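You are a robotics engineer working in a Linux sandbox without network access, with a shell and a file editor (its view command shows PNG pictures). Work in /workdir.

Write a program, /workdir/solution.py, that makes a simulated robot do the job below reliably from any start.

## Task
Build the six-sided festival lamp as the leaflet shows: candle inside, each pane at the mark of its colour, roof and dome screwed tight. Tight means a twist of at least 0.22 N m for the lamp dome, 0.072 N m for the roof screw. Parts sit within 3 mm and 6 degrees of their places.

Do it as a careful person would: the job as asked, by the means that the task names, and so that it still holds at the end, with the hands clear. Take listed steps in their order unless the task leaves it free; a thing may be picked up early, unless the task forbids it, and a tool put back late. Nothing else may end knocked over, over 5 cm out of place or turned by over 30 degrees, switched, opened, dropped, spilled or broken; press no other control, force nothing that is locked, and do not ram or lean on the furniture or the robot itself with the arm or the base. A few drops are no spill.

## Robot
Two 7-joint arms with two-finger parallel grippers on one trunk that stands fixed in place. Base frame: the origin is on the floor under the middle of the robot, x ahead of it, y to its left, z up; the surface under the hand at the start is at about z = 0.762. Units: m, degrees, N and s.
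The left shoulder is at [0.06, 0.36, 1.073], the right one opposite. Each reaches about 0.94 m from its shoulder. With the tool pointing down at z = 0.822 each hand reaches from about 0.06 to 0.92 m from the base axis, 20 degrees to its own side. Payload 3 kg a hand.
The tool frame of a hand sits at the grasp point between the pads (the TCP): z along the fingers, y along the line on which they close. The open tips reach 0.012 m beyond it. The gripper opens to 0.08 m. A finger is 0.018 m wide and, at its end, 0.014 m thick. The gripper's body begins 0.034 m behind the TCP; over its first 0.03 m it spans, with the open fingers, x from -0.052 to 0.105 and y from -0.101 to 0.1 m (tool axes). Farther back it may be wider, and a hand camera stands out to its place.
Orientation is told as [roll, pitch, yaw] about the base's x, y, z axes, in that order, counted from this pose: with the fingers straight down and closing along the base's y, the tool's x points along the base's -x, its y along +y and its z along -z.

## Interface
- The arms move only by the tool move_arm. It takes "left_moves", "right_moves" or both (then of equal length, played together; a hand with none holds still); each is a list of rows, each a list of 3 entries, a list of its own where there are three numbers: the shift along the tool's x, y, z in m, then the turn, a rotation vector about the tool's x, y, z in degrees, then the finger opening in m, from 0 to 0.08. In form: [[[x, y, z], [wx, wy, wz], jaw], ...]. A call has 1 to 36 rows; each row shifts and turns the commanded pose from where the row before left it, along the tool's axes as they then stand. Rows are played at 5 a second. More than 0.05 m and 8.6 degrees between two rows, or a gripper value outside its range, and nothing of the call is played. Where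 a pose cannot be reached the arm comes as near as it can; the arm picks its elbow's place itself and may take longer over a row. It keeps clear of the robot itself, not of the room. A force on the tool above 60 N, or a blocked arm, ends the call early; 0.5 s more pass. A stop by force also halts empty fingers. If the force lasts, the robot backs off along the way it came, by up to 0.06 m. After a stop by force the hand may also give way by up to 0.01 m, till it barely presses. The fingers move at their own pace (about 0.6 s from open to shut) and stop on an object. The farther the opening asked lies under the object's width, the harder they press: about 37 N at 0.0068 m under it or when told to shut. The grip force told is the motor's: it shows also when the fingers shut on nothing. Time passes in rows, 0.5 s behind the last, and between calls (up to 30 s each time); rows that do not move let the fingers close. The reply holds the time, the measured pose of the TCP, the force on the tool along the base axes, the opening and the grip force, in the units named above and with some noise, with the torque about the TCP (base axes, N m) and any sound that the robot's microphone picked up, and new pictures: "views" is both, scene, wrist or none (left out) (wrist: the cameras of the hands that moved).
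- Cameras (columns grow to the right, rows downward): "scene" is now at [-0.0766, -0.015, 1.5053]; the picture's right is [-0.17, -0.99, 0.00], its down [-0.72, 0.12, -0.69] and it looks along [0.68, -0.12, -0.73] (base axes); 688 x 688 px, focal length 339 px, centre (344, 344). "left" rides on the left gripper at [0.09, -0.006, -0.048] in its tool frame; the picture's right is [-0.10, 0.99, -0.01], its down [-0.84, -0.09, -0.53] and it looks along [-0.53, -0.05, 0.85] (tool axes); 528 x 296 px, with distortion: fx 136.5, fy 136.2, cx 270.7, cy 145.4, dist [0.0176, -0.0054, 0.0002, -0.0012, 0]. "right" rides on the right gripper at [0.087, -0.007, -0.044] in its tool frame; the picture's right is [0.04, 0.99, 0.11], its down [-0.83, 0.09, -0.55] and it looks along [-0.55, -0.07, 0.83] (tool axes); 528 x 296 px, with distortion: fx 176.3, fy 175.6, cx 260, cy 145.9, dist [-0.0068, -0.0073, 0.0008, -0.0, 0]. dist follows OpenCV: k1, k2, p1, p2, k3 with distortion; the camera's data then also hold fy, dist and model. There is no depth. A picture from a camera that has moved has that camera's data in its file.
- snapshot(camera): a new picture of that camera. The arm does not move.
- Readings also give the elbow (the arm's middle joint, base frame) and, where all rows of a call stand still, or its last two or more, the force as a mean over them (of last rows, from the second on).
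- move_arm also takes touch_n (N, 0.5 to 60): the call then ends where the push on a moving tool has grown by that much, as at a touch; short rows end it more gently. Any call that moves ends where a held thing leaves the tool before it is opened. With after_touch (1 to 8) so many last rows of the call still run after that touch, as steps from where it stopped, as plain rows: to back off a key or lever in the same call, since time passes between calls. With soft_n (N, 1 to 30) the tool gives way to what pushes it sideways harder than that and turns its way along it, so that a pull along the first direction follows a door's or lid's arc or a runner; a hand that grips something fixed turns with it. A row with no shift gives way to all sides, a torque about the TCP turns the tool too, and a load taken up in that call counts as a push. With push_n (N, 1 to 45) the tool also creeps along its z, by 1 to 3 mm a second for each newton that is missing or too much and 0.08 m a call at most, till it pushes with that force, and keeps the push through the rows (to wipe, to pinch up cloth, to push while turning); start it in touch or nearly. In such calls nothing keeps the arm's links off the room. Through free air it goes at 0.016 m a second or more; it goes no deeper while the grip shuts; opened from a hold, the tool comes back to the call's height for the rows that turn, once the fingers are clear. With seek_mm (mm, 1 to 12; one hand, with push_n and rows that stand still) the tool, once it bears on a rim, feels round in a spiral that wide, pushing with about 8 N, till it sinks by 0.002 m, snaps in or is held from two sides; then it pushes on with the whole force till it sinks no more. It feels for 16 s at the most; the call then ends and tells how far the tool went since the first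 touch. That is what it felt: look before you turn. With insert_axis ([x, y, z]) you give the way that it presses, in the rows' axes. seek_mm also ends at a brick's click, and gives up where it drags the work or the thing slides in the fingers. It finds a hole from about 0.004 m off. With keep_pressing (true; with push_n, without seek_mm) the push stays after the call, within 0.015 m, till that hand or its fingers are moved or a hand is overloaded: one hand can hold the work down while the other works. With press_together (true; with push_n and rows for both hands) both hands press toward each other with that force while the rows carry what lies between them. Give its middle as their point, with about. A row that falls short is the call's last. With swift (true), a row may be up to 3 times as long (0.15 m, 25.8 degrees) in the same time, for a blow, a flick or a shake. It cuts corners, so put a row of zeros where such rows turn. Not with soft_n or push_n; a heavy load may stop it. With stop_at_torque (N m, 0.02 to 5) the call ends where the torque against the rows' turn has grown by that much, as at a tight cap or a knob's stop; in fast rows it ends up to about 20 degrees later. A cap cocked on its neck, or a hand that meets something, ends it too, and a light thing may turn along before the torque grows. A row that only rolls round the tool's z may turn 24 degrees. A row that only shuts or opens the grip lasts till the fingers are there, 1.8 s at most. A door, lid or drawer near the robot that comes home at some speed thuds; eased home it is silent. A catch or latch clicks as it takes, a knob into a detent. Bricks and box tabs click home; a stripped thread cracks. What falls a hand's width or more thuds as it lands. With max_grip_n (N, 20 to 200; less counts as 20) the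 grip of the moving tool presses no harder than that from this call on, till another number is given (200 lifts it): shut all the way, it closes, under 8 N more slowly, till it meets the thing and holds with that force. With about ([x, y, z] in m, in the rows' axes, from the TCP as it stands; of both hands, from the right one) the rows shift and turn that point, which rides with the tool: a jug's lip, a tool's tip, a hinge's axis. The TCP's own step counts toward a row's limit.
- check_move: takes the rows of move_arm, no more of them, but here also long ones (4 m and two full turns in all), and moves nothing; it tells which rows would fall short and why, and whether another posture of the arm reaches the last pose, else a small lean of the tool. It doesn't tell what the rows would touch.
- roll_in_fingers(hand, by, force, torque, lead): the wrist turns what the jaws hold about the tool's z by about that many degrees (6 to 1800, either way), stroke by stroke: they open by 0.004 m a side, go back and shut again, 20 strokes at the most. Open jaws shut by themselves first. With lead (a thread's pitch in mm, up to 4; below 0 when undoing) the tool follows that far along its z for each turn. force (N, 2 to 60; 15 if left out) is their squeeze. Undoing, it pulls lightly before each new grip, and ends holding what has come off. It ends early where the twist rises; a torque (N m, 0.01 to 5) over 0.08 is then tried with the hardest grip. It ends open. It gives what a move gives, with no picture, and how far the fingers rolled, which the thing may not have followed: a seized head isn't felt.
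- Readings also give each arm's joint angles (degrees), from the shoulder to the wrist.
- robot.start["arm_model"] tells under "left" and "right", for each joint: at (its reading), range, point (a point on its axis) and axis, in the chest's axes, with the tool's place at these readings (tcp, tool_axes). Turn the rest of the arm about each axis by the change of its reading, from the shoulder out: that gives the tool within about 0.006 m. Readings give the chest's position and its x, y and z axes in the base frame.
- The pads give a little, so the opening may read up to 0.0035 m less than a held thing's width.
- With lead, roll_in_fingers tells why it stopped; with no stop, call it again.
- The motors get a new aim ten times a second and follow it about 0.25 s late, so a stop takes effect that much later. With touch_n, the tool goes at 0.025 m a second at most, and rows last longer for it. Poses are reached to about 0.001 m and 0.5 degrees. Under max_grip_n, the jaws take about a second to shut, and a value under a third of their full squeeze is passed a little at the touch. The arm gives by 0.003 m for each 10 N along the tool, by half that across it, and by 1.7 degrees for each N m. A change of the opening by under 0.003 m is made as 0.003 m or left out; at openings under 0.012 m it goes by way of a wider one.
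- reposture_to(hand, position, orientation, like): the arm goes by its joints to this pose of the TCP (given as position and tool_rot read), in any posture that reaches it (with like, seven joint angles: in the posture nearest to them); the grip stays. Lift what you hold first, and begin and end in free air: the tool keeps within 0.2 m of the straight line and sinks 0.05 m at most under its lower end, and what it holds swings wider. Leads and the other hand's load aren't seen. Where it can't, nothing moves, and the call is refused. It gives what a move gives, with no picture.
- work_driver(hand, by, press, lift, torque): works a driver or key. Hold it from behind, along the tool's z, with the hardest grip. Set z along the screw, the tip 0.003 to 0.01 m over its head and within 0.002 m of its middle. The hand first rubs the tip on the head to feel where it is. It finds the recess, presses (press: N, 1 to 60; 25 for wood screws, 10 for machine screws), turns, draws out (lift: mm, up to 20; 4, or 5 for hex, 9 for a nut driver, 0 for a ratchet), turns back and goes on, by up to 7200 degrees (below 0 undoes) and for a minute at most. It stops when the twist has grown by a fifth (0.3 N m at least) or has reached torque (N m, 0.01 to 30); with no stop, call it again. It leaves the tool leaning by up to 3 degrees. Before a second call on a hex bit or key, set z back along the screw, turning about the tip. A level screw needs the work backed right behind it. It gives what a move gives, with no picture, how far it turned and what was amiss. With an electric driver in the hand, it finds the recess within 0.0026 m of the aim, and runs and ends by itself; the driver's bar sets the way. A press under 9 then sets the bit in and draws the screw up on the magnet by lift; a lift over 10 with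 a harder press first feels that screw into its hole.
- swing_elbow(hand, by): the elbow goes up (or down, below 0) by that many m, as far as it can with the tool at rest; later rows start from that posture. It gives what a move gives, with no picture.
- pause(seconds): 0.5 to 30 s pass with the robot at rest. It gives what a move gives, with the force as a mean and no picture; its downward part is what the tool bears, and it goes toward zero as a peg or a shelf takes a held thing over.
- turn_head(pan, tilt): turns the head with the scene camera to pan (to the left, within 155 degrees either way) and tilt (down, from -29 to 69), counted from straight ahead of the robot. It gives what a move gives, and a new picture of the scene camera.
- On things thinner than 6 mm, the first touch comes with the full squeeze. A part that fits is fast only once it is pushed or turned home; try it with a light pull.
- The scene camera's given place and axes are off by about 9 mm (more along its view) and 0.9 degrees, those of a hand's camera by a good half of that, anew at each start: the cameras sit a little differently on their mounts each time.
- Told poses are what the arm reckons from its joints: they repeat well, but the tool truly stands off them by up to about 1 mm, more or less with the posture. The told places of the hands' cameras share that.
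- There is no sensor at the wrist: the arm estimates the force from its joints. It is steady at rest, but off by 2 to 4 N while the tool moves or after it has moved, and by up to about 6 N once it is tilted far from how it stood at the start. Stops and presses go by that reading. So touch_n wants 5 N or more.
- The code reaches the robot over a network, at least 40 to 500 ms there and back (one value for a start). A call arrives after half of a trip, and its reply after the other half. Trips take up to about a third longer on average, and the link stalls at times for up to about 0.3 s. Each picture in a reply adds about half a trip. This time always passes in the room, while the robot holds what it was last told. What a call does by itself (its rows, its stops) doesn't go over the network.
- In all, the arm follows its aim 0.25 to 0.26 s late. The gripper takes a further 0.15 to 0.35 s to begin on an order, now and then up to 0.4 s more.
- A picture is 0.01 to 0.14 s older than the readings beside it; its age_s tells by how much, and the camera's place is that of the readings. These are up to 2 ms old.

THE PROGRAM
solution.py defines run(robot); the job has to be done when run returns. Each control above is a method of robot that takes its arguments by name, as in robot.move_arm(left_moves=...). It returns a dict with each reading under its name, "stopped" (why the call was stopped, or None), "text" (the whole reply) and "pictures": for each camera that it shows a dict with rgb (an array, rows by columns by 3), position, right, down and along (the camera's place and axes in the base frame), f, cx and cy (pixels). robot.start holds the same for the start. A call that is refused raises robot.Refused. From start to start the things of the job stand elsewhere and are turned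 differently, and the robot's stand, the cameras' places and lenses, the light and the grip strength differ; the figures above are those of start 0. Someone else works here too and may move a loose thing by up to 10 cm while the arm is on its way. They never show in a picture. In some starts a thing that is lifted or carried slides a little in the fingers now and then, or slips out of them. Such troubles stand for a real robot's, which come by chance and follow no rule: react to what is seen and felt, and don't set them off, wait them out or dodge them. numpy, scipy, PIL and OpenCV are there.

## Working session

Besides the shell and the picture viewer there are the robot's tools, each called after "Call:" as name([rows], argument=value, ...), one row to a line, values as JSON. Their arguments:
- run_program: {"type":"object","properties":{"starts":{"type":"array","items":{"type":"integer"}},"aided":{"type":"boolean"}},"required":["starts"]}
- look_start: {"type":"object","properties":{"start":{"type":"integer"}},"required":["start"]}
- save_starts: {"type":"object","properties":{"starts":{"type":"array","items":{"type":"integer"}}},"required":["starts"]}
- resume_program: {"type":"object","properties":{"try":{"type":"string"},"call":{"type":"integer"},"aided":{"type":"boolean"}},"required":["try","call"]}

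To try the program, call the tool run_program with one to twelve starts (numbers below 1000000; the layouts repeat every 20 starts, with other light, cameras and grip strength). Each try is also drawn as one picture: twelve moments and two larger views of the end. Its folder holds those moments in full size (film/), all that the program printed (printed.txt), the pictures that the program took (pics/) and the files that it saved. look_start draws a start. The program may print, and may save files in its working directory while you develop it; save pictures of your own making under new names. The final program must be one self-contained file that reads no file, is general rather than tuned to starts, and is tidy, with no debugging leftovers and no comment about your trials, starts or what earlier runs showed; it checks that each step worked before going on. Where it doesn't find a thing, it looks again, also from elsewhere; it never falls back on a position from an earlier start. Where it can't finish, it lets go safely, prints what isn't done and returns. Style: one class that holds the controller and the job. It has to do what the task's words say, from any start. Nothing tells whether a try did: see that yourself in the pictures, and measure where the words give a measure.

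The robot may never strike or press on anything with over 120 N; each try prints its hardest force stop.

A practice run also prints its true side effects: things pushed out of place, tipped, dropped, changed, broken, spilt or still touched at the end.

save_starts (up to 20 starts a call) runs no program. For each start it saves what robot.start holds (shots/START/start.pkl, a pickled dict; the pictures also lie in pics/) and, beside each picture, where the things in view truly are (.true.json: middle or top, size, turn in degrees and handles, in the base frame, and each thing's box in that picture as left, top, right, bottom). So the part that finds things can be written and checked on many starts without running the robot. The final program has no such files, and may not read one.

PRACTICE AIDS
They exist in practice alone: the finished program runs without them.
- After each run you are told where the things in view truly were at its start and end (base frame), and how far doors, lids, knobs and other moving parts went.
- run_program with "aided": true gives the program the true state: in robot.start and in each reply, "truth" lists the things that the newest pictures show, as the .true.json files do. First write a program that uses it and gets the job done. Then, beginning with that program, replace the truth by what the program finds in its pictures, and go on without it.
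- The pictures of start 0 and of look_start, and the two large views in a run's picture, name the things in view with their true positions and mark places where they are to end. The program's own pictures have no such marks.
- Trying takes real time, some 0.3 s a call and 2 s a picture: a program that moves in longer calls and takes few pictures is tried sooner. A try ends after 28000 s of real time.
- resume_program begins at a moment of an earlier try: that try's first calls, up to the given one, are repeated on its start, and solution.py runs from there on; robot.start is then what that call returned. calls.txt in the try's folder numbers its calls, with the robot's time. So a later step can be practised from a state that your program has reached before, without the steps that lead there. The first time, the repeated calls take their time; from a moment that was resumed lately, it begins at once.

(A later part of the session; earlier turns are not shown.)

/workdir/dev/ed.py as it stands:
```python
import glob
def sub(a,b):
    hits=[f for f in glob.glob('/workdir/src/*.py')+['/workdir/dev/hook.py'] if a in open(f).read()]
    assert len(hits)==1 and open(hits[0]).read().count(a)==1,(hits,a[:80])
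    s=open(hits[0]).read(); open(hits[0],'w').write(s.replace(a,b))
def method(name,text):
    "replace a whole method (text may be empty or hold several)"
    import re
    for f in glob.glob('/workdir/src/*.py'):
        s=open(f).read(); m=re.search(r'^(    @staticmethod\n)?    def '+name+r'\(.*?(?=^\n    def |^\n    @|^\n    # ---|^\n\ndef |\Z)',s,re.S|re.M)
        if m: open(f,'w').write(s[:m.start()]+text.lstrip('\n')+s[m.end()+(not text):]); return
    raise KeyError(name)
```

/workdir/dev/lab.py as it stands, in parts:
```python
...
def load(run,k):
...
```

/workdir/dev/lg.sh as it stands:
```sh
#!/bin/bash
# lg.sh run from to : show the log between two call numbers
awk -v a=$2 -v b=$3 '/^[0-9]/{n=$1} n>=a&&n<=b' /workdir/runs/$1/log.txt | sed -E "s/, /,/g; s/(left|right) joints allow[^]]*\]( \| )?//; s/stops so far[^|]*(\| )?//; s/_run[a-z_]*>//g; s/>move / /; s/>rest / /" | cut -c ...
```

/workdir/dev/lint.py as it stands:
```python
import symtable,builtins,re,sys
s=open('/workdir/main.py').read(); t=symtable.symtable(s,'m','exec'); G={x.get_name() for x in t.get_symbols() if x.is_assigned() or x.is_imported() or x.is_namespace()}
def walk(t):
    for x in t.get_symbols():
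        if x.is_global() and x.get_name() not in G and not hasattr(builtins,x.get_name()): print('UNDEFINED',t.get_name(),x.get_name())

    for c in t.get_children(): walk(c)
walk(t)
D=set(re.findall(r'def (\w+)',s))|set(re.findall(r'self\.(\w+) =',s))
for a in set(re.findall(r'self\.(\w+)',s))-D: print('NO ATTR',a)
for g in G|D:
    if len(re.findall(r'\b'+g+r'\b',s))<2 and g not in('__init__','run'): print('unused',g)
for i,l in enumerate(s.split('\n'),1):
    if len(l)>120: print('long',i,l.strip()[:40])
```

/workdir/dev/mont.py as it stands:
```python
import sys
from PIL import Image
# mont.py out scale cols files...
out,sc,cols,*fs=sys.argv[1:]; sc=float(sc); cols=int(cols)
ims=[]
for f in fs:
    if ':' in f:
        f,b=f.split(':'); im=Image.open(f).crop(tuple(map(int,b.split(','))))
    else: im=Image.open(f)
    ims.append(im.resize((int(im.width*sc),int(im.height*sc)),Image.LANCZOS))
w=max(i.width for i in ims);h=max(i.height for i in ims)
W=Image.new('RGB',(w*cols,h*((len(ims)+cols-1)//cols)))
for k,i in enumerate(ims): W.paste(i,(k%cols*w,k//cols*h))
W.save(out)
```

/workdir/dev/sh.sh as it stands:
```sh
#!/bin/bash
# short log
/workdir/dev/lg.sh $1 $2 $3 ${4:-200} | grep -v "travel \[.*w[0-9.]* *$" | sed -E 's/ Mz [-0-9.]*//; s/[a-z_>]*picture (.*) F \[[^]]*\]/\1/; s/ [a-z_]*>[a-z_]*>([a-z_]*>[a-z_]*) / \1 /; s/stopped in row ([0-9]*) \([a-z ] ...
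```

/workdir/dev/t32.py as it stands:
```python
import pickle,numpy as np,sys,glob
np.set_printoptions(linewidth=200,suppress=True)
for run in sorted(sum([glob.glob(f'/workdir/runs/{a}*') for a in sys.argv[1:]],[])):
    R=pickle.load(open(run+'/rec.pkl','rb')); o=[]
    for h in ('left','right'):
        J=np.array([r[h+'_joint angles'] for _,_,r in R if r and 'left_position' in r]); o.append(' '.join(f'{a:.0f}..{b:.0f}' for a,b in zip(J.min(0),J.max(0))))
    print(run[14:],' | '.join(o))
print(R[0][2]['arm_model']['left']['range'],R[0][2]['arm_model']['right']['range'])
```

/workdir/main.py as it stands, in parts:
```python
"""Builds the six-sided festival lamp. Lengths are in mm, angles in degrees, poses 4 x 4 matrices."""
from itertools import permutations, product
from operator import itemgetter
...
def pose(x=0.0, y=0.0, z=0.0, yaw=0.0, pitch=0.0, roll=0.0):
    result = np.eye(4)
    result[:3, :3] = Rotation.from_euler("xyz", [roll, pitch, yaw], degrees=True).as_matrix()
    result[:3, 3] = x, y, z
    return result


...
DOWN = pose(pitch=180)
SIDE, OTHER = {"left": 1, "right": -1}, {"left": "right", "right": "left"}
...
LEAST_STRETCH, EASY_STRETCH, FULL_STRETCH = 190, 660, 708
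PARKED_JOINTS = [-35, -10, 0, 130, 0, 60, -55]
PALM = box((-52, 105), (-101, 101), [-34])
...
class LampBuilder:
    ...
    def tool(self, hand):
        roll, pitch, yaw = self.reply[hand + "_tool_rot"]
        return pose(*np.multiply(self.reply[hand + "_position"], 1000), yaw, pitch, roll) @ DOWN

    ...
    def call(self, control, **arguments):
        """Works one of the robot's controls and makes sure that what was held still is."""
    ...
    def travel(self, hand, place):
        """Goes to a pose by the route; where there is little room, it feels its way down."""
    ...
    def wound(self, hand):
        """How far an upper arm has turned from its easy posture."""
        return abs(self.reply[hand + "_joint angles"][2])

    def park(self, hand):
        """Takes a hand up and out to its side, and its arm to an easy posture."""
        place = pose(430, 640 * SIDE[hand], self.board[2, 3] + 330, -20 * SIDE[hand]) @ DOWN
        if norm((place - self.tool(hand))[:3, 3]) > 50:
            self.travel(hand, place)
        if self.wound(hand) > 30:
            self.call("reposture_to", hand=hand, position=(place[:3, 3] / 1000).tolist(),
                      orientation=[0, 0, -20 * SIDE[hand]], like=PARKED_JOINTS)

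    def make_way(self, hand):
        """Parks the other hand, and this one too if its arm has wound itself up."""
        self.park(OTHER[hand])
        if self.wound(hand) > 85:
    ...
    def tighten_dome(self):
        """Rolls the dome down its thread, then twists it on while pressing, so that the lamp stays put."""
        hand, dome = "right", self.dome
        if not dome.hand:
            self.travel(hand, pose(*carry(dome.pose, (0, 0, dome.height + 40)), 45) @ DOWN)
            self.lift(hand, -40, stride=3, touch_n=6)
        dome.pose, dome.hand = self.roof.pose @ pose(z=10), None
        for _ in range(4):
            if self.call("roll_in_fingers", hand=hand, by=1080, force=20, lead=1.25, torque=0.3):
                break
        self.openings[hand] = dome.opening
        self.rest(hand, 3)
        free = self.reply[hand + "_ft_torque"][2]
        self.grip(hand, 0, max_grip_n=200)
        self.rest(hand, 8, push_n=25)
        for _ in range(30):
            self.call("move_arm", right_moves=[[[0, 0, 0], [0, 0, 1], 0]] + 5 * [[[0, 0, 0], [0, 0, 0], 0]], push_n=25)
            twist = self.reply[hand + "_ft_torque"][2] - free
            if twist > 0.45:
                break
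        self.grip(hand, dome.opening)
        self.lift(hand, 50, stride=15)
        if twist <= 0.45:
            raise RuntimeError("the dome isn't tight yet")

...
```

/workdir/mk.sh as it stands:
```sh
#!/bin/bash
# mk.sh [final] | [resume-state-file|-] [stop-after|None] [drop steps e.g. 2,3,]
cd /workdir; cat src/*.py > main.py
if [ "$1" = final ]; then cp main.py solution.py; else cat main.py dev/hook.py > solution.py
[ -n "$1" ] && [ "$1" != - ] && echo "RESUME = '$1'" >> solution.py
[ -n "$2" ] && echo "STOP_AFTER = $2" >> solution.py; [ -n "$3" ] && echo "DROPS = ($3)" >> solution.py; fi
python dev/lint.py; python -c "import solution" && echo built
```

```bash
cd /workdir && cat > dev/t33.py <<'E'
import pickle,numpy as np,sys,glob
for run in sorted(sum([glob.glob(f'/workdir/runs/{a}*') for a in sys.argv[1:]],[])):
    R=pickle.load(open(run+'/rec.pkl','rb')); last=None; o=[]; prev=None
    for i,(n,kw,r) in enumerate(R):
        if n in('reposture_to','swing_elbow'):
            h=kw['hand']; s=(h[0],np.round(last[h+'_joint angles']).astype(int).tolist(),np.round(r[h+'_joint angles']).astype(int).tolist() if r else None)
            if s!=prev: o.append(f"{i} {n[:3]} {s}")
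            prev=s
        if r and 'left_position' in r: last=r
    print(run[14:]); print('\n'.join(o))
E
python dev/t33.py 040; dev/sh.sh 040_start33 155 163; python - <<'E'
import pickle,numpy as np
R=pickle.load(open('/workdir/runs/040_start25/rec.pkl','rb'))
m=R[0][2]['arm_model']['left']
for k,v in m.items(): print(k,v)
E
```

```text
040_start21
17 rep ('l', [27, -30, -58, 133, -27, 66, -36], [-36, -14, -1, 134, 0, 61, -57])
56 rep ('r', [8, -20, -42, 134, -15, 62, -45], [-36, -14, -1, 134, 0, 60, -57])
200 rep ('l', [-74, -18, 35, 134, 11, 62, -66], [-37, -14, 0, 134, 0, 61, -57])
040_start22
17 rep ('l', [48, -55, -63, 124, -47, 89, -20], [-37, -17, 0, 128, 0, 68, -57])
59 rep ('r', [29, -33, -56, 127, -28, 75, -34], [-37, -16, 0, 128, 0, 68, -57])
254 rep ('r', [-133, 53, 117, 124, -46, 88, -20], [-37, -17, 0, 128, 0, 68, -57])
040_start23
17 rep ('l', [37, -40, -59, 125, -34, 80, -29], [-37, -17, 0, 127, 0, 70, -57])
56 rep ('r', [9, -23, -41, 126, -15, 72, -45], [-37, -17, 0, 128, 0, 69, -57])
117 rep ('r', [-133, 53, 118, 124, -45, 89, -21], [-37, -17, 0, 127, 0, 70, -57])
202 rep ('l', [-134, 51, 118, 123, -43, 88, -22], [-37, -17, 0, 127, 0, 70, -57])
040_start25
17 rep ('l', [50, -59, -64, 125, -50, 91, -17], [-36, -16, 0, 129, 0, 67, -57])
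56 rep ('r', [1, -19, -34, 128, -12, 69, -48], [-37, -16, 0, 129, 0, 67, -57])
97 rep ('l', [-142, 42, 119, 127, -36, 78, -28], None)
109 rep ('l', [-142, 42, 119, 127, -36, 79, -28], [-37, -16, 0, 129, 0, 67, -57])
040_start29
17 rep ('l', [41, -44, -66, 130, -41, 75, -26], [-36, -15, -1, 133, 0, 62, -57])
58 rep ('r', [17, -24, -49, 133, -20, 65, -41], [-36, -15, -1, 133, 0, 62, -57])
186 rep ('l', [-70, -17, 30, 133, 10, 63, -65], [-37, -15, 0, 133, 0, 62, -57])
304 rep ('r', [-75, -18, 35, 132, 12, 63, -66], [-37, -15, 0, 133, 0, 62, -57])
040_start33
17 rep ('l', [40, -44, -60, 124, -37, 84, -26], [-37, -17, 0, 126, 0, 71, -57])
159 rep ('l', [-134, 52, 119, 123, -44, 89, -21], None)
161 rep ('l', [-134, 52, 119, 123, -44, 89, -21], [-38, -17, 0, 126, 0, 71, -57])
193 rep ('l', [-141, 44, 120, 124, -37, 83, -27], None)
205 rep ('l', [-141, 42, 120, 124, -36, 83, -28], [-37, -17, 0, 126, 0, 71, -57])
155 t298 l take_by_top>take [383.2,135.4,906.4] [0.0,-0.3,-148.2] F [0.9,0.5,-1.9] w22.1  
156 t300 l take>grip [383.3,135.5,906.6] [0.3,0.1,-148.2] F [0.2,0.1,-1.9] w3.9  
157 t302 l lift>lift [383.8,135.8,980.9] [0.3,0.1,-148.2] F [0.5,-1.5,-2.5] w3.9  
159 reposture_to REFUSED it found no way there; nothing moved
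!!! Trouble with pane 4: it found no way there; nothing moved
160 reposture_to REFUSED it found no way there; nothing moved
!!! Trouble with pane 4: it found no way there; nothing moved
161 t312 l make_way>park [429.7,639.7,1143.5] [0.2,0.0,-19.8] F [1.4,-0.8,-3.1] w3.9  
at [17.94, -10.42, 6.05, 120.68, 1.17, 69.65, 23.46]
range [[-164.0, 164.0], [-99.0, 99.0], [-164.0, 164.0], [6.0, 174.0], [-164.0, 164.0], [-33.0, 179.0], [-209.0, 119.0]]
point [[0.06, 0.36, 0.0], [0.06, 0.36, 0.0], [0.0056, 0.3776, 0.3108], [0.0797, 0.3445, 0.3256], [0.4356, 0.188, 0.2697], [0.4356, 0.188, 0.2697], [0.5163, 0.1529, 0.1627]]
axis [[0.0, 0.0, -1.0], [0.308, 0.9514, 0.0], [0.1721, -0.0557, -0.9835], [0.405, 0.9141, 0.0191], [-0.8601, 0.3738, 0.3471], [0.3986, 0.9171, 0.0], [-0.0006, 0.0003, 1.0]]
slides [False, False, False, False, False, False, False]
tcp [0.5164, 0.1528, 0.0627]
tool_axes [[-1.0, 0.0006, -0.0006], [0.0006, 1.0, -0.0003], [0.0006, -0.0003, -1.0]]
```

```bash
cd /workdir; cat > dev/t34.py <<'E'
import pickle,numpy as np,sys
R=pickle.load(open(f'/workdir/runs/{sys.argv[1]}/rec.pkl','rb')); h=sys.argv[2]; a,b=map(int,sys.argv[3:5]); last=np.zeros(7)
for i,(n,kw,r) in enumerate(R):
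    if a<=i<=b and r and 'left_position' in r:
        J=np.array(r[h+'_joint angles'])
        if abs(J-last).max()>8: last=J; print(i,n[:4],(np.array(r[h+'_position'])*1000).astype(int),int(r[h+'_tool_rot'][2]),J.astype(int),(np.array(r[h+'_elbow'])*1000).astype(int))
E
python dev/t34.py 040_start25 left 0 110
```

```text
0 star [ 516  152 1135] 0 [ 17 -10   6 120   1  69  23] [  80  344 1398]
2 move [ 355  172 1089] 0 [ 21 -37   9 150   6  66  26] [ -63  394 1374]
4 move [ 432  252 1089] -80 [ 31 -29 -14 144  -7  64 -57] [  -4  424 1386]
6 move [ 524  191 1090] -159 [  46  -11  -25  127   -5   63 -135] [  94  375 1397]
8 move [ 518  -40 1022] -160 [  57   13  -17  108    4   58 -122] [ 162  245 1361]
10 move [ 483  -11 1022] -90 [ 61   5 -20 119   2  55 -51] [ 138  278 1379]
12 move [ 443  -34 1022] -19 [ 64   3 -19 122   1  54  25] [ 125  284 1384]
14 move [ 450  -79 1021] 50 [ 73  10 -26 113   5  57  94] [ 133  243 1368]
16 move [ 429  639 1118] -19 [ 50 -59 -63 125 -50  90 -16] [ -45  601 1265]
17 repo [ 430  640 1118] -19 [-36 -16   0 129   0  67 -56] [  51  354 1398]
58 move [509 226 931] 11 [-25  -1  42 143   1  37  27] [ 133  333 1390]
60 move [519 245 916] -28 [-25   2  39 142  -2  34 -12] [ 150  345 1386]
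64 move [520 244 882] -27 [-24   8  37 142 -10  31  -6] [ 183  360 1375]
66 move [520 244 957] -27 [-24  -3  38 140   3  42 -15] [ 122  332 1392]
68 move [ 412  -64 1035] -46 [-13   6  64 120  -6  56   8] [ 144  303 1383]
70 move [ 433  -63 1018] -85 [-14  13  65 118 -15  56 -26] [ 183  314 1371]
72 move [ 431  -54 1012] -86 [-25   8  73 126  -5  45 -35] [ 158  319 1382]
76 move [431 -62 994] -86 [-12  16  63 120 -18  53 -24] [ 194  314 1367]
78 move [432 -62 907] -86 [ -3  25  53 123 -29  44 -17] [ 246  304 1336]
82 move [452 -60 953] -125 [-13  27  63 119 -30  52 -58] [ 249  327 1338]
85 move [422 231 931] -101 [-99  30 113 155 -40  45 -52] [ 113  499 1363]
87 move [435 215 915] -141 [-85  32 101 151 -46  46 -87] [ 154  510 1347]
93 move [434 216 882] -140 [-78  27  92 152 -48  38 -85] [ 169  482 1355]
95 move [433 216 956] -140 [-92  36 111 151 -44  53 -87] [ 129  528 1344]
96 move [ 428  640 1117] -19 [-142   41  118  127  -36   78  -27] [ -39  527 1335]
103 move [ 435  215 1004] -140 [-95  41 118 148 -41  61 -87] [ 114  545 1337]
104 move [435 216 932] -140 [-89  33 106 151 -45  48 -86] [ 141  515 1349]
105 move [435 216 897] -140 [-82  29  97 152 -47  41 -86] [ 160  495 1353]
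107 move [435 216 938] -140 [-89  35 107 151 -45  50 -86] [ 139  521 1346]
108 move [ 430  639 1120] -20 [-141   41  118  126  -36   79  -27] [ -36  528 1335]
109 repo [ 430  639 1118] -20 [-37 -16   0 129   0  67 -56] [  53  354 1398]
```

```bash
cd /workdir && cat > dev/t35.py <<'E'
import pickle,numpy as np
from scipy.spatial.transform import Rotation as Ro
np.set_printoptions(linewidth=200,suppress=True,precision=0)
R=pickle.load(open('/workdir/runs/040_start25/rec.pkl','rb'))
m=R[0][2]['arm_model']['left']
def fk(q):
    T=np.eye(4)
    for a,p,x,v in zip(m['at'],m['point'],m['axis'],q):
        M=np.eye(4); M[:3,:3]=Ro.from_rotvec(np.array(x)*np.radians(v-a)).as_matrix(); M[:3,3]=p-M[:3,:3]@p; T=T@M
    return (T@np.r_[m['tcp'],1])[:3]*1000+[0,0,1073]
if __name__=='__main__':
  for a in ([-142,42,119,127,-36,78,-28],[-134,52,119,123,-44,89,-21],[50,-59,-64,125,-50,91,-17],[-92,36,111,151,-44,53,-87]):
    a=np.array(a); b=np.array([-37,-16,0,129,0,67,-57])
    print(np.array([fk(a+(b-a)*s) for s in np.linspace(0,1,7)]).T)
E
python dev/t35.py
```

```text
[[ 433.  448.  436.  424.  423.  429.  432.]
 [ 637.  607.  596.  608.  626.  638.  640.]
 [1122. 1016.  953.  940.  973. 1039. 1118.]]
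[[ 428.  455.  444.  428.  424.  430.  432.]
 [ 640.  593.  574.  586.  611.  631.  640.]
 [1146. 1026.  952.  930.  961. 1030. 1118.]]
[[ 427.  399.  386.  390.  404.  420.  432.]
 [ 642.  645.  635.  623.  619.  625.  640.]
 [1117. 1179. 1216. 1226. 1209. 1171. 1118.]]
[[ 434.  436.  440.  446.  453.  451.  432.]
 [ 215.  281.  363.  448.  526.  590.  640.]
 [ 954.  892.  868.  884.  939. 1022. 1118.]]
```

```bash
cd /workdir/dev && python - <<'E'
from t35 import *
for j4 in (105,108,110,112,115): 
    p=fk([-30,0,0,j4,0,180-j4,-50]); print(j4,p,np.hypot(p[0]-60,p[1]-360))
E
cat xbase.py; grep -n "===" ../runs/040_start25/log.txt; grep -n "===" ../runs/040_start33/log.txt
```

```text
105 [ 547.  641. 1162.] 562.6781278562295
108 [ 546.  640. 1142.] 561.1123079781479
110 [ 545.  640. 1128.] 559.4730810012805
112 [ 543.  639. 1115.] 557.3598216865015
115 [ 539.  637. 1094.] 553.3069110389044
def _save(b,spy,k):
    S={x:getattr(b,x) for x in b.__dict__ if x in('cameras','openings','board','marks','empty')}
    _pk.dump({**S,'_k':11,'_n':spy.n,'_parts':[{x:getattr(p,x) for x in('pose','hand','spot','seat','source')} for p in b.parts]},open(f'state{k}.pkl','wb')); print('saved',k)
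def _tell(b,spy,tag):
    H=inv(b.holder.pose)
    s=[(carry(H,np.array(t['centre'])*1000).round(1).tolist(),t['tilt'],t['yaw']) for t in b.reply.get('truth') or [] if t['name'].endswith('roof screw') and norm(carry(H,np.array(t['centre'])*1000))<80]
    tip=(H@b.where(b.driver))[:3,3].round(1).tolist() if b.driver.hand else ''
    print(tag,'tip',tip,'F',b.reply['right_contact_force'],'Mz',b.reply['right_ft_torque'][2],s,(b.reply['stopped'] or '')[:40])
1:=== 0 finding the parts (call 0)
53:=== 1 the candle (call 31)
78:=== 2 pane 1 (call 54)
109:=== 3 pane 2 (call 83)
1:=== 0 finding the parts (call 0)
53:=== 1 the candle (call 31)
82:=== 2 pane 1 (call 58)
113:=== 3 pane 2 (call 87)
144:=== 4 pane 3 (call 116)
177:=== 5 pane 4 (call 147)
215:=== 6 pane 5 (call 181)
```

```bash
cd /workdir && ls runs/040_start22 runs/040_start22/film; grep -n "=== 1[5-7]" runs/040_start22/log.txt; python - <<'E'
import pickle,numpy as np
for s in (21,22,23,29):
    R=pickle.load(open(f'/workdir/runs/040_start{s}/rec.pkl','rb')); last=None; print(s)
    for i,(n,kw,r) in enumerate(R):
        for t in (r or {}).get('truth') or []:
            if t['name'].endswith('lamp frame'):
                c=np.r_[np.array(t['centre'])*1000,t['yaw']]
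                if last is None or abs(c-last).max()>1: last=c; print('  ',i,c)
E
```

```text
runs/040_start22:
calls.txt
film
film.png
log.txt
pics
printed.txt
rec.pkl
solution.py
state0.pkl
state1.pkl
state10.pkl
state11.pkl
state12.pkl
state13.pkl
state14.pkl
state15.pkl
state16.pkl
state17.pkl
state2.pkl
state3.pkl
state4.pkl
state5.pkl
state6.pkl
state7.pkl
state8.pkl
state9.pkl

runs/040_start22/film:
00_0s.png
01_29s.png
02_81s.png
03_102s.png
04_148s.png
05_187s.png
06_264s.png
07_330s.png
08_457s.png
09_591s.png
10_868s.png
11_961s.png
415:=== 15 the dome (call 363)
436:=== 16 tightening the dome (call 382)
448:=== 17 checking the dome (call 393)
21
   0 [654. -52. 807. -91.]
22
   0 [496. -85. 858. -96.]
   351 [498. -85. 858. -98.]
   384 [ 489.  -87.  858. -112.]
23
   0 [599. -67. 867. -89.]
29
   0 [ 548. -199.  815.  -95.]
```

```bash
cd /workdir && cat > dev/e.py <<'E'
from ed import *
sub("PARKED_JOINTS = [-35, -10, 0, 130, 0, 60, -55]","PARKED_JOINTS = [-30, 0, 0, 105, 0, 75, -50]")
sub("from itertools import","from contextlib import suppress\nfrom itertools import")
method("park",'''
    def park(self, hand):
        """Takes a hand up and out to its side. The upper arm stands upright there, and can unwind on the spot."""
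        place = pose(547, 641 * SIDE[hand], 1162, -20 * SIDE[hand]) @ DOWN
        if norm((place - self.tool(hand))[:3, 3]) > 50:
            self.travel(hand, place)
        if self.wound(hand) > 30:
            with suppress(self.robot.Refused):
                self.call("swing_elbow", hand=hand, by=0.2)
                self.call("reposture_to", hand=hand, position=(place[:3, 3] / 1000).tolist(),
                          orientation=[0, 0, -20 * SIDE[hand]], like=PARKED_JOINTS)
''')
E
(cd dev && python e.py); ./mk.sh /workdir/runs/040_start25/state3.pkl 5; dev/lg.sh 040_start22 345 352 330;  dev/lg.sh 040_start22 376 400 400
```

```text
unused checked
built
346 t714 r approach>picture_beside>picture_from>travel [470.1,-148.6,1160.5] [0.0,-0.6,43.8] F [0.6,2.2,-1.3] Mz -0.1 w42.2  
347 t714 r approach>picture_beside>picture_from>picture [470.2,-148.5,1160.6] [-0.1,-0.6,43.8] F [0.6,2.1,-1.2] Mz -0.09 w42.2 PIC 
348 t717 r drive_screw>aim>approach>travel [489.8,-150.9,1145.7] [-0.4,-0.6,83.1] F [0.2,2.0,0.4] Mz 0.2 w42.2  
349 t718 r drive_screw>aim>approach>picture [489.6,-151.2,1145.9] [-0.4,-0.6,83.6] F [-0.8,1.0,-0.3] Mz 0.12 w42.2 PIC 
    search screwdriver HELD True [0.86,0.86] [1.6,1.4,197.8,179.4,-0.4,-90.2] err [-0.4,0.3,0.1] yaw -0.2 lean 0.0/0
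    search roof  True [0.6,0.62] [496.5,-84.6,914.0,0.0,0.0,174.0] err [-0.5,-0.6,0.5] yaw -0.0 lean 0.0/0
350 t719 r drive_screw>bring>settle [489.6,-150.9,1134.4] [-0.4,-0.6,83.6] F [1.8,1.1,-1.0] Mz 0.07 w42.2  
351 t743 r drive_screw [487.1,-150.2,1122.4] [-0.9,-0.6,84.2] F [0.6,1.7,-3.4] Mz 0.06 w41.8  heard: click | turned: 0.0 | stopped: the twist has grown
352 t745 r drive_screw>lift>lift [487.7,-150.6,1148.9] [-0.9,-0.6,84.1] F [1.3,2.3,-3.0] Mz -0.04 w42.2  
=== 14 putting the screwdriver back (call 352)
376 t792 r fit_dome>aim>approach>travel [496.1,-84.2,1021.5] [0.0,-0.1,54.2] F [0.4,2.6,-1.1] Mz 0.23 w25.1  
377 t793 r fit_dome>aim>approach>picture [496.5,-84.0,1021.3] [0.0,-0.1,54.3] F [-0.1,1.9,-1.4] Mz 0.23 w25.1 PIC 
    search dome HELD True [0.64,0.64] [0.6,-0.0,55.5,178.7,-0.0,-89.7] err [-0.3,0.2,1.1] yaw 15.0 lean 1.2/0
    search roof  True [0.76,0.75] [498.6,-85.2,913.6,0.0,0.0,172.6] err [-0.4,-0.2,0.1] yaw 0.6 lean 0.0/0
378 t795 r fit_dome>lower>bring>settle [497.4,-85.4,1009.4] [-0.2,-1.3,52.9] F [1.8,1.9,-1.5] Mz -0.08 w25.1  
379 t796 r fit_dome>lower>bring>settle [498.6,-85.8,1008.8] [-0.2,-1.3,52.9] F [0.5,2.5,-0.6] Mz -0.04 w25.1  
380 t797 r fit_dome>lower>bring>settle [498.5,-85.8,1008.7] [-0.2,-1.3,52.9] F [0.5,2.4,-0.6] Mz -0.04 w25.1  
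381 t797 r fit_dome>lower>bring>settle [497.4,-85.8,1009.1] [-0.2,-1.3,52.9] F [0.4,1.6,-2.2] Mz -0.02 w25.1  
382 t802 r fit_dome>lower>lift>lift [498.2,-85.5,983.0] [-0.2,-1.3,52.9] F [0.7,0.9,-0.1] Mz -0.27 w25.1  stopped in row 20 (right hand): TOUCH
=== 16 tightening the dome (call 382)
383 t868 r tighten_dome [498.0,-84.9,979.6] [0.5,-0.4,-58.8] F [0.8,2.4,0.3] Mz -0.01 w38.8  fingers rolled: 1010.0 | strokes: 7
384 t926 r tighten_dome [497.1,-87.8,979.9] [0.6,0.9,171.3] F [0.3,1.5,-0.6] Mz 0.1 w58.5  fingers rolled: 243.0 | strokes: 5 | stopped: the twist at the wrist rose to the torque asked for
385 t927 r tighten_dome [497.1,-87.8,980.0] [0.6,0.9,171.3] F [0.2,1.4,-0.5] Mz 0.09 w46.7  
386 t929 r tighten_dome>grip [497.2,-87.7,979.9] [0.6,0.9,171.3] F [0.5,2.0,-0.5] Mz 0.08 w25.5  
387 t931 r tighten_dome [497.3,-87.6,979.9] [0.6,0.9,171.3] F [-5.9,-0.5,24.9] Mz 0.07 w25.5  
388 t933 r tighten_dome [497.4,-87.6,979.9] [0.7,1.0,170.9] F [-7.0,-3.6,25.0] Mz 0.35 w25.5  
389 t935 r tighten_dome [497.4,-87.6,979.9] [0.7,1.0,170.0] F [-6.9,-3.5,24.4] Mz 0.3 w25.5  
390 t937 r tighten_dome [497.5,-87.6,979.9] [0.7,1.0,169.4] F [-5.8,-3.5,24.1] Mz 0.49 w25.5  
391 t938 r tighten_dome [497.5,-87.6,979.8] [0.5,1.3,168.5] F [-6.6,-3.8,24.8] Mz 0.68 w25.5  
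392 t940 r tighten_dome>grip [498.3,-87.8,979.6] [0.5,1.3,168.5] F [0.1,1.7,0.8] Mz 0.08 w45.2  
393 t942 r tighten_dome>lift>lift [497.0,-87.9,1018.9] [0.4,0.9,167.5] F [0.8,1.4,-0.2] Mz -0.19 w45.2  
=== 17 checking the dome (call 393)
394 t947 r check_dome>look_around>picture_from>travel [481.3,-79.4,1040.0] [-0.2,0.1,-0.1] F [1.6,1.1,-0.2] Mz -0.04 w45.2  
395 t948 r check_dome>look_around>picture_from>picture [481.3,-79.4,1039.9] [-0.2,0.1,0.0] F [1.7,1.3,-0.3] Mz -0.03 w45.2 PIC 
396 t951 r check_dome>look_around>picture_from>travel [490.0,-100.8,1041.7] [0.0,0.1,80.3] F [-0.2,2.8,-0.5] Mz 0.01 w45.2  
397 t951 r check_dome>look_around>picture_from>picture [490.1,-100.9,1041.7] [0.0,0.1,80.2] F [-0.2,2.6,-0.6] Mz 0.01 w45.2 PIC 
398 t955 r check_dome>look_around>picture_from>travel [513.3,-96.9,1040.6] [-0.3,0.1,160.1] F [0.1,2.0,-0.3] Mz 0.04 w45.2  
399 t955 r check_dome>look_around>picture_from>picture [513.3,-97.0,1040.7] [-0.3,0.1,159.9] F [0.2,2.0,-0.4] Mz 0.05 w45.2 PIC 
    search roof  True [0.17,0.68] [489.8,-86.4,913.4,-0.0,-0.0,158.2] err [-0.2,-0.4,-0.1] yaw 0.2 lean 0.0/0
    checked [0.6379928315412187,10.73448537749914,0.25545209650273776]
400 t961 r withdraw>park>travel [429.6,-639.5,1128.7] [-0.2,0.3,20.0] F [0.0,2.0,1.0] Mz -0.07 w45.2  
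!!! The lamp is built.
!!! sim 961s real 1339s
```

Call:
resume_program(try="040_start25", call=83, aided=true)

```text
start 25: the program ran to its end; ended at 329 s after 65 calls; force stops 0; side effects: none; picture: runs/041_start25/film.png
truly, at the start (base frame, m): yellow mosaic pane middle [0.52, 0.245, 0.841], turned 152.0 degrees; red mosaic pane middle [0.375, 0.226, 0.841], turned -177.0 degrees; blue mosaic pane middle [0.349, 0.117, 0.841], turned 108.0 degrees; yellow mosaic pane middle [0.434, 0.216, 0.841], turned 39.0 degrees; red mosaic pane middle [0.432, 0.108, 0.841], turned -1.0 degrees; blue mosaic pane middle [0.531, 0.127, 0.841], turned 96.0 degrees; battery candle middle [0.465, -0.174, 0.837], turned -39.0 degrees; lamp roof middle [0.424, -0.357, 0.807], turned 75.0 degrees; roof screw middle [0.354, -0.198, 0.804], turned 113.0 degrees; roof screw middle [0.356, -0.228, 0.804], turned -86.0 degrees; lamp dome middle [0.569, -0.227, 0.824], turned -16.0 degrees; electric cross screwdriver middle [0.576, -0.39, 0.948], turned -86.0 degrees; way bar (green end pushed in: it drives in; red: o middle [0.571, -0.39, 0.897], slid to 0.005 (shut -0.005, open 0.005); electric cross screwdriver shaft middle [0.577, -0.389, 0.844], turned to -0.0 degrees (shut 0.0, open 360.0); tool block middle [0.577, -0.389, 0.824], turned -86.0 degrees; lamp frame middle [0.489, -0.059, 0.85], turned -86.0 degrees
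truly, at the end (base frame, m): yellow mosaic pane middle [0.433, -0.063, 0.857], turned 94.0 degrees; red mosaic pane middle [0.375, 0.226, 0.841], turned -177.0 degrees; blue mosaic pane middle [0.349, 0.117, 0.841], turned 108.0 degrees; yellow mosaic pane middle [0.547, -0.056, 0.857], turned 94.0 degrees; red mosaic pane middle [0.464, -0.111, 0.857], turned -26.0 degrees; blue mosaic pane middle [0.531, 0.127, 0.841], turned 96.0 degrees; battery candle middle [0.489, -0.059, 0.853], turned -39.0 degrees; lamp roof middle [0.424, -0.357, 0.807], turned 75.0 degrees; roof screw middle [0.354, -0.198, 0.804], turned 113.0 degrees; lamp dome middle [0.569, -0.227, 0.824], turned -16.0 degrees; electric cross screwdriver middle [0.576, -0.39, 0.948], turned -86.0 degrees; way bar (green end pushed in: it drives in; red: o middle [0.571, -0.39, 0.897], slid to 0.005 (shut -0.005, open 0.005); electric cross screwdriver shaft middle [0.577, -0.389, 0.844], turned to -0.0 degrees (shut 0.0, open 360.0); tool block middle [0.577, -0.389, 0.824], turned -86.0 degrees
truly, parts that move: way bar (green end pushed in: it drives in; red: o slides from -5 (shut) to 5 (open) mm: 5 at the start, 5 to 5 on the way, 5 at the end; electric cross screwdriver shaft turns from 0 (shut) to 360 (open) degrees: -0 at the start, -0 to -0 on the way, -0 at the end
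[148] The lamp is built.
[148] sim 329s real 194s
```

```bash
cd /workdir; python dev/t33.py 041; python dev/t32.py 041; grep "park" runs/041_start25/log.txt | cut -c1-260
```

```text
041_start25
12 swi ('l', [-114, 24, 97, 104, -24, 79, -32], [-118, 12, 94, 105, -12, 76, -41])
13 rep ('l', [-118, 12, 94, 105, -12, 76, -41], [-77, 0, 47, 105, 0, 75, -50])
33 swi ('l', [-74, 0, 44, 105, 0, 75, -50], [-74, 0, 44, 105, 0, 75, -50])
64 swi ('l', [-73, 0, 43, 105, 0, 75, -50], [-73, 0, 43, 105, 0, 75, -50])
041_start25 -118..-13 -52..37 43..126 100..155 -49..63 39..79 -87..-5 | -37..-32 -16..-0 -0..3 105..129 -0..0 67..75 -57..-50
[[-164.0, 164.0], [-99.0, 99.0], [-164.0, 164.0], [6.0, 174.0], [-164.0, 164.0], [-33.0, 179.0], [-209.0, 119.0]] [[-164.0, 164.0], [-99.0, 99.0], [-164.0, 164.0], [6.0, 174.0], [-164.0, 164.0], [-33.0, 179.0], [-209.0, 119.0]]
84 t195 r pick>make_way>park>travel [546.9, -640.3, 1161.7] [-0.1, -0.2, 19.9] F [-2.6, 2.6, 0.1] Mz -0.15 w55.9  
94 t218 l aim>make_way>park>travel [546.7, 640.0, 1164.1] [0.4, 0.0, -20.1] F [-1.8, -1.1, -0.9] Mz 0.21 w4.2  
95 t219 l fit_pane>aim>make_way>park [546.9, 640.0, 1163.7] [0.3, 0.0, -20.2] F [-1.5, -0.3, 0.0] Mz 0.23 w4.2  left hand out of reach, approached as far as the arm can: row 1
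96 t223 l fit_pane>aim>make_way>park [546.8, 641.6, 1161.8] [-0.1, -0.2, -20.2] F [-0.6, 0.6, 0.1] Mz 0.18 w4.2  
115 t264 l pick>make_way>park>travel [546.6, 641.1, 1163.1] [0.3, 0.2, -20.0] F [1.2, 0.2, 1.0] Mz 0.11 w22.0  
116 t265 l fit_pane>pick>make_way>park [546.7, 640.7, 1163.0] [0.3, 0.2, -20.0] F [1.3, 0.3, 1.1] Mz 0.19 w22.0  left hand out of reach, approached as far as the arm can: row 1
117 t267 l fit_pane>pick>make_way>park [546.9, 641.1, 1162.2] [-0.2, 0.1, -20.0] F [0.1, 0.3, 1.5] Mz 0.19 w22.0  
146 t326 l withdraw>park>travel [548.2, 640.5, 1164.0] [0.2, 0.1, -20.1] F [0.8, 0.3, 1.0] Mz 0.26 w22.0  
147 t327 l withdraw>park [548.3, 640.0, 1163.8] [0.2, 0.1, -20.2] F [0.7, 0.5, 0.9] Mz 0.26 w22.0  left hand out of reach, approached as far as the arm can: row 1
148 t329 l withdraw>park [547.2, 641.2, 1161.6] [0.2, 0.2, -20.1] F [0.7, 0.2, 1.6] Mz 0.27 w22.0  
```

```bash
cd /workdir/dev && python - <<'E'
from t35 import *
for j2,j4 in ((10,92),(10,95),(12,92),(15,88),(15,90)): 
    p=fk([-30,j2,0,j4,0,180-j4-j2,-50]); print(j2,j4,p,np.hypot(p[0]-60,p[1]-360))
E
```

```text
10 92 [ 594.  668. 1164.] 616.7842313240569
10 95 [ 594.  668. 1143.] 616.2935302139654
12 92 [ 603.  673. 1145.] 626.853784480944
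15 88 [ 616.  681. 1144.] 642.0947950748586
15 90 [ 616.  681. 1130.] 641.6480139810157
```

View /workdir/runs/041_start25/film.png

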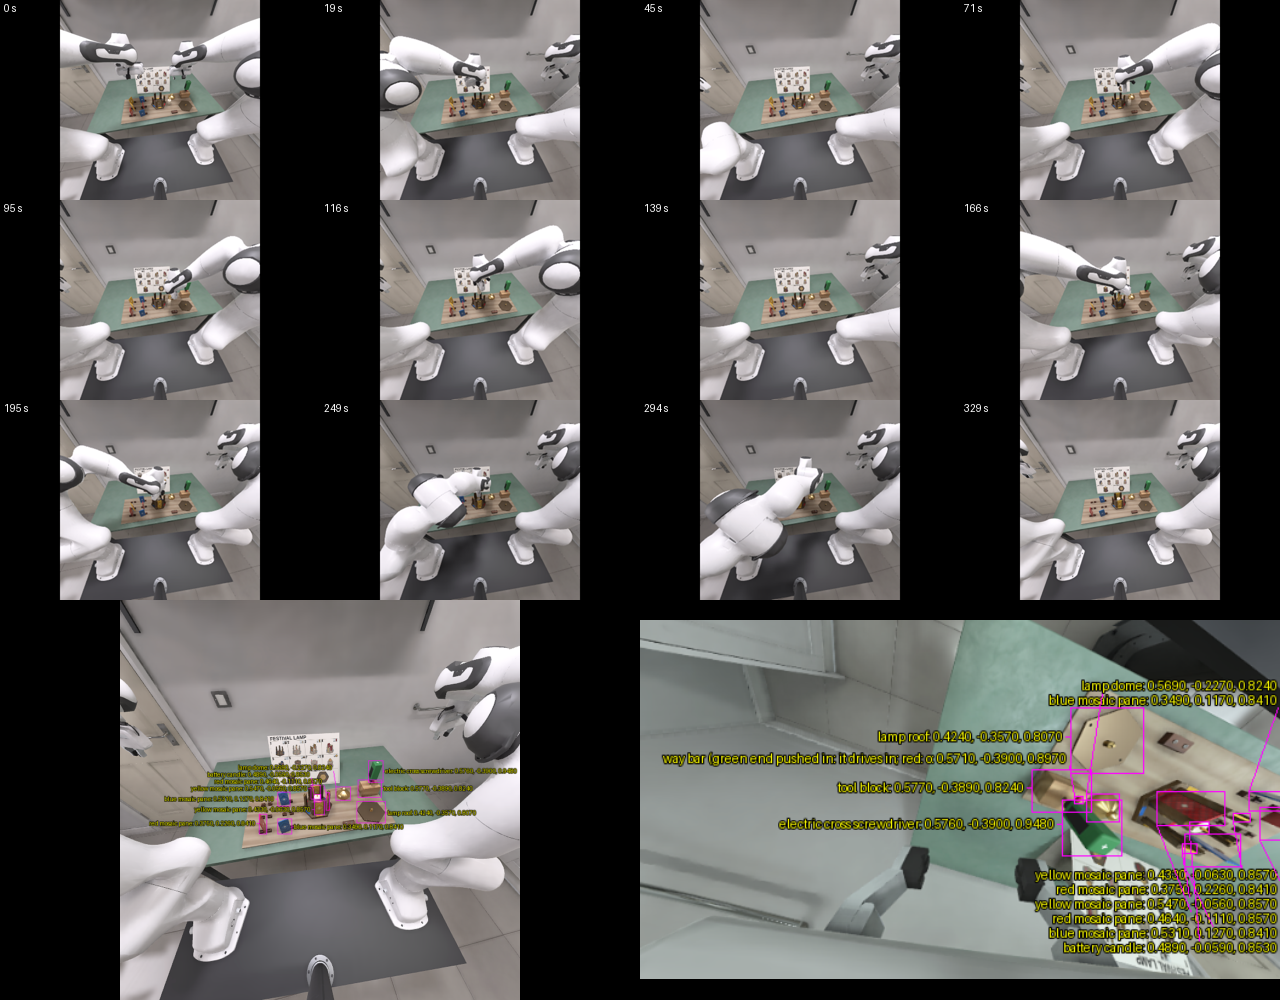

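```bash
cd /workdir && cat > dev/e.py <<'E'
from ed import *
sub("PARKED_JOINTS = [-30, 0, 0, 105, 0, 75, -50]","PARKED_JOINTS = [-30, 10, 0, 92, 0, 78, -50]")
method("park",'''
    def park(self, hand):
        """Takes a hand up and out to its side, and its arm to an easy posture if a way there is found."""
        place = pose(594, 668 * SIDE[hand], 1164, -20 * SIDE[hand]) @ DOWN
        if norm((place - self.tool(hand))[:3, 3]) > 50:
            self.travel(hand, place)
        with suppress(self.robot.Refused):
            if self.wound(hand) > 30:
                self.call("swing_elbow", hand=hand, by=0.2)
                self.call("reposture_to", hand=hand, position=(place[:3, 3] / 1000).tolist(),
                          orientation=[0, 0, -20 * SIDE[hand]], like=PARKED_JOINTS)
''')
E
(cd dev && python e.py); for f in $(grep -l "tighten_dome" runs/*/log.txt); do echo $f; grep tighten_dome $f | sed -E 's/^([0-9]+) .*\[[-0-9.]+, [-0-9.]+, ([-0-9.]+)\] \[[-0-9.]+, [-0-9.]+, ([-0-9.]+)\] F.*Mz ([-0-9.]+) (w[0-9.]+)(.*)/\3:\4\6/' | sed 's/fingers rolled//; s/the twist at the wrist//' | tr '\n' ' ' | tr -s ' '; echo; done; python dev/mont.py tmp/m.png 0.36 5 $(for i in $(seq 0 19); do ls shots/$i/pics/*scene.png; done)
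```

```text
runs/026_start14/log.txt
-55.0:0.08 stops so far: 1, the hardest at 60 N | : 1030.0 | strokes: 7 121.0:0.02 stops so far: 1, the hardest at 60 N | : 53.0 | strokes: 2 | stopped: rose to the torque asked for 121.0:0.02 right joints allow a turn about the tool's z of: [200.0, -160.0] | stops so far: 1, the hardest at 60 N 121.1:0.07 right joints allow a turn about the tool's z of: [200.0, -160.0] | stops so far: 1, the hardest at 60 N 121.1:0.09 right joints allow a turn about the tool's z of: [200.0, -160.0] | stops so far: 1, the hardest at 60 N 121.0:0.52 right joints allow a turn about the tool's z of: [200.0, -170.0] | stops so far: 1, the hardest at 60 N 121.1:-0.01 right joints allow a turn about the tool's z of: [200.0, -170.0] | stops so far: 1, the hardest at 60 N 120.1:-0.07 right joints allow a turn about the tool's z of: [240.0, -170.0] | stops so far: 1, the hardest at 60 N 
runs/027_start17/log.txt
-102.0:-0.05 : 1040.0 | strokes: 7 88.6:-0.05 : 31.0 | strokes: 2 | stopped: rose to the torque asked for 88.6:-0.04 88.6:-0.02 88.7:0.03 88.6:0.44 88.6:-0.04 87.6:-0.06 
runs/030_start15/log.txt
-29.4:-0.15 : 1040.0 | strokes: 7 133.3:-0.07 : 69.0 | strokes: 2 | stopped: rose to the torque asked for 133.3:-0.08 133.3:-0.06 133.3:-0.02 133.2:0.44 133.2:-0.09 132.2:-0.07 
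runs/040_start21/log.txt
-76.2:0.05 : 1050.0 | strokes: 7 53.1:0.2 : 35.0 | strokes: 2 | stopped: rose to the torque asked for 53.1:0.19 53.1:0.15 53.2:0.25 53.1:0.66 53.2:0.17 52.2:-0.17 
runs/040_start22/log.txt
-58.8:-0.01 : 1010.0 | strokes: 7 171.3:0.1 : 243.0 | strokes: 5 | stopped: rose to the torque asked for 171.3:0.09 171.3:0.08 171.3:0.07 170.9:0.35 170.0:0.3 169.4:0.49 168.5:0.68 168.5:0.08 167.5:-0.19 
runs/040_start23/log.txt
-74.2:0.03 : 1020.0 | strokes: 7 80.5:-0.05 : 195.0 | strokes: 4 | stopped: rose to the torque asked for 80.5:-0.06 80.5:-0.06 80.5:-0.04 80.2:0.31 79.7:0.42 79.7:-0.09 78.7:-0.1 
runs/040_start29/log.txt
-77.2:0.09 : 1000.0 | strokes: 7 14.7:0.11 : 64.0 | strokes: 4 | stopped: rose to the torque asked for 14.7:0.1 14.7:0.11 14.8:0.12 14.2:0.36 13.8:0.72 13.8:0.09 12.7:-0.11 
```

View /workdir/tmp/m.png

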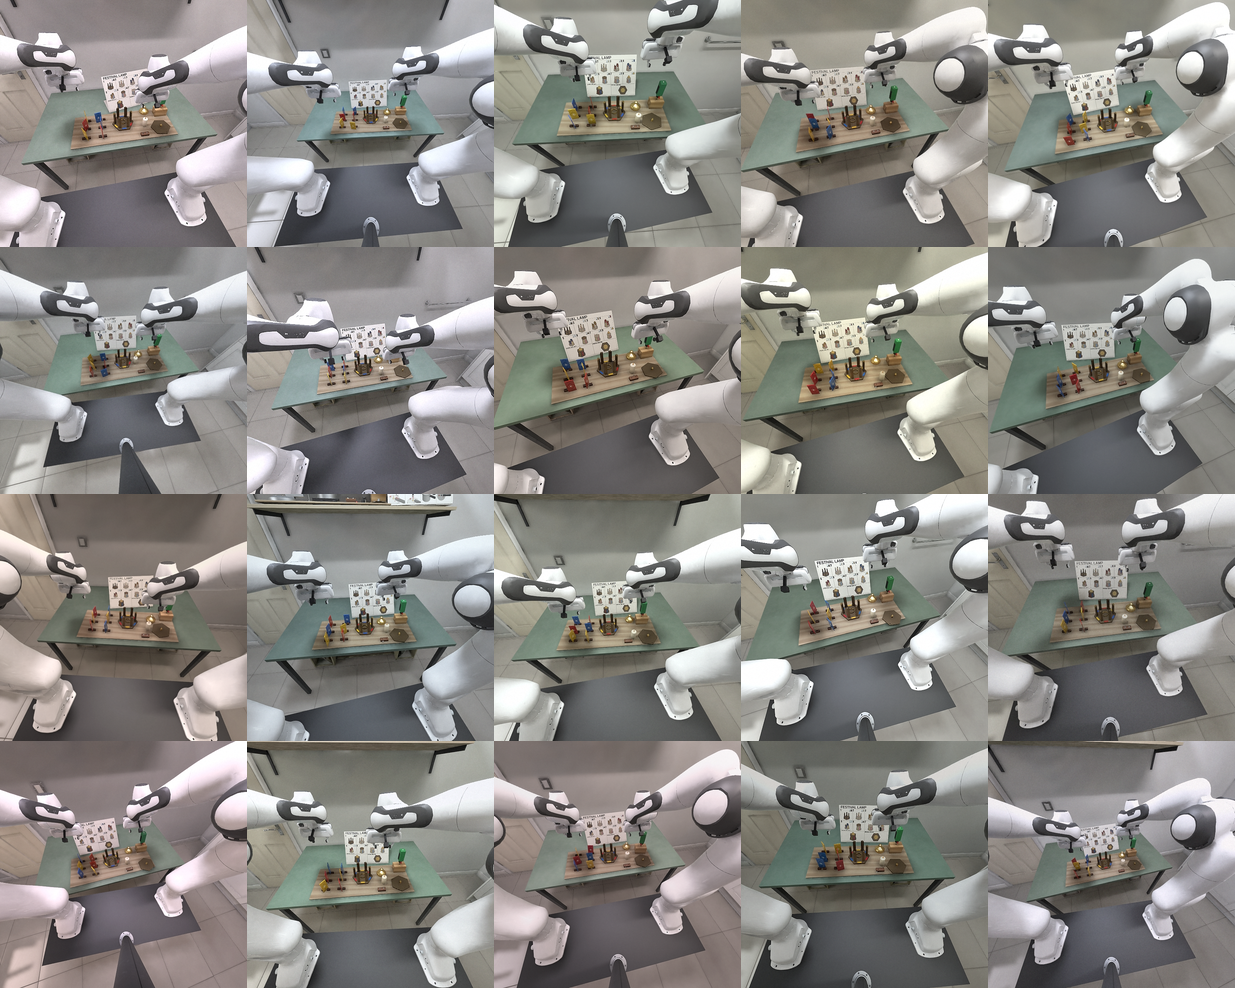

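```bash
cd /workdir && cat > dev/e.py <<'E'
from ed import *
sub("lead=1.25, torque=0.3)","lead=1.25, torque=0.15)")
E
(cd dev && python e.py); ./mk.sh /workdir/runs/040_start22/state16.pkl None
```

```text
unused checked
built
```

Call:
resume_program(try="040_start22", call=382, aided=true)

```text
start 22: the program ran to its end; ended at 938 s after 23 calls; force stops 0; side effects: none; picture: runs/042_start22/film.png
truly, at the start (base frame, m): red mosaic pane middle [0.475, 0.093, 0.849], turned -5.0 degrees; blue mosaic pane middle [0.573, 0.205, 0.849], turned 170.0 degrees; yellow mosaic pane middle [0.421, 0.085, 0.849], turned 84.0 degrees; red mosaic pane middle [0.576, 0.077, 0.849], turned -172.0 degrees; blue mosaic pane middle [0.417, 0.215, 0.849], turned -153.0 degrees; yellow mosaic pane middle [0.488, 0.209, 0.849], turned 95.0 degrees; battery candle middle [0.389, -0.241, 0.845], turned -44.0 degrees; lamp roof middle [0.373, -0.348, 0.816], turned 41.0 degrees; roof screw middle [0.338, -0.199, 0.813], turned 125.0 degrees; roof screw middle [0.335, -0.229, 0.813], turned -96.0 degrees; lamp dome middle [0.53, -0.263, 0.832], turned 142.0 degrees; electric cross screwdriver middle [0.524, -0.425, 0.956], turned -96.0 degrees; way bar (green end pushed in: it drives in; red: o middle [0.519, -0.425, 0.906], slid to 0.005 (shut -0.005, open 0.005); tool block middle [0.525, -0.425, 0.832], turned -96.0 degrees; lamp frame middle [0.496, -0.085, 0.858], turned -96.0 degrees; lamp board middle [0.476, -0.083, 0.801], turned -96.0 degrees
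truly, at the end (base frame, m): red mosaic pane middle [0.555, -0.094, 0.865], turned 82.0 degrees; blue mosaic pane middle [0.534, -0.04, 0.865], turned -39.0 degrees; yellow mosaic pane middle [0.521, -0.138, 0.865], turned 22.0 degrees; red mosaic pane middle [0.442, -0.077, 0.865], turned -98.0 degrees; blue mosaic pane middle [0.464, -0.13, 0.865], turned -38.0 degrees; yellow mosaic pane middle [0.478, -0.032, 0.865], turned -158.0 degrees; lamp roof middle [0.499, -0.085, 0.932], turned 82.0 degrees; roof screw middle [0.489, -0.15, 0.921], turned -82.0 degrees; lamp dome middle [0.499, -0.085, 0.958], turned 131.0 degrees; electric cross screwdriver middle [0.523, -0.421, 0.956], turned -97.0 degrees; way bar (green end pushed in: it drives in; red: o middle [0.519, -0.422, 0.906], slid to 0.005 (shut -0.005, open 0.005); tool block middle [0.525, -0.424, 0.832], turned -96.0 degrees
truly, parts that move: way bar (green end pushed in: it drives in; red: o slides from -5 (shut) to 5 (open) mm: 5 at the start, 5 to 5 on the way, 5 at the end; electric cross screwdriver shaft turns from 0 (shut) to 360 (open) degrees: -3621.1 at the start, -3621.1 to -3621.1 on the way, -3621.1 at the end
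[405] The lamp is built.
[405] sim 938s real 213s
```

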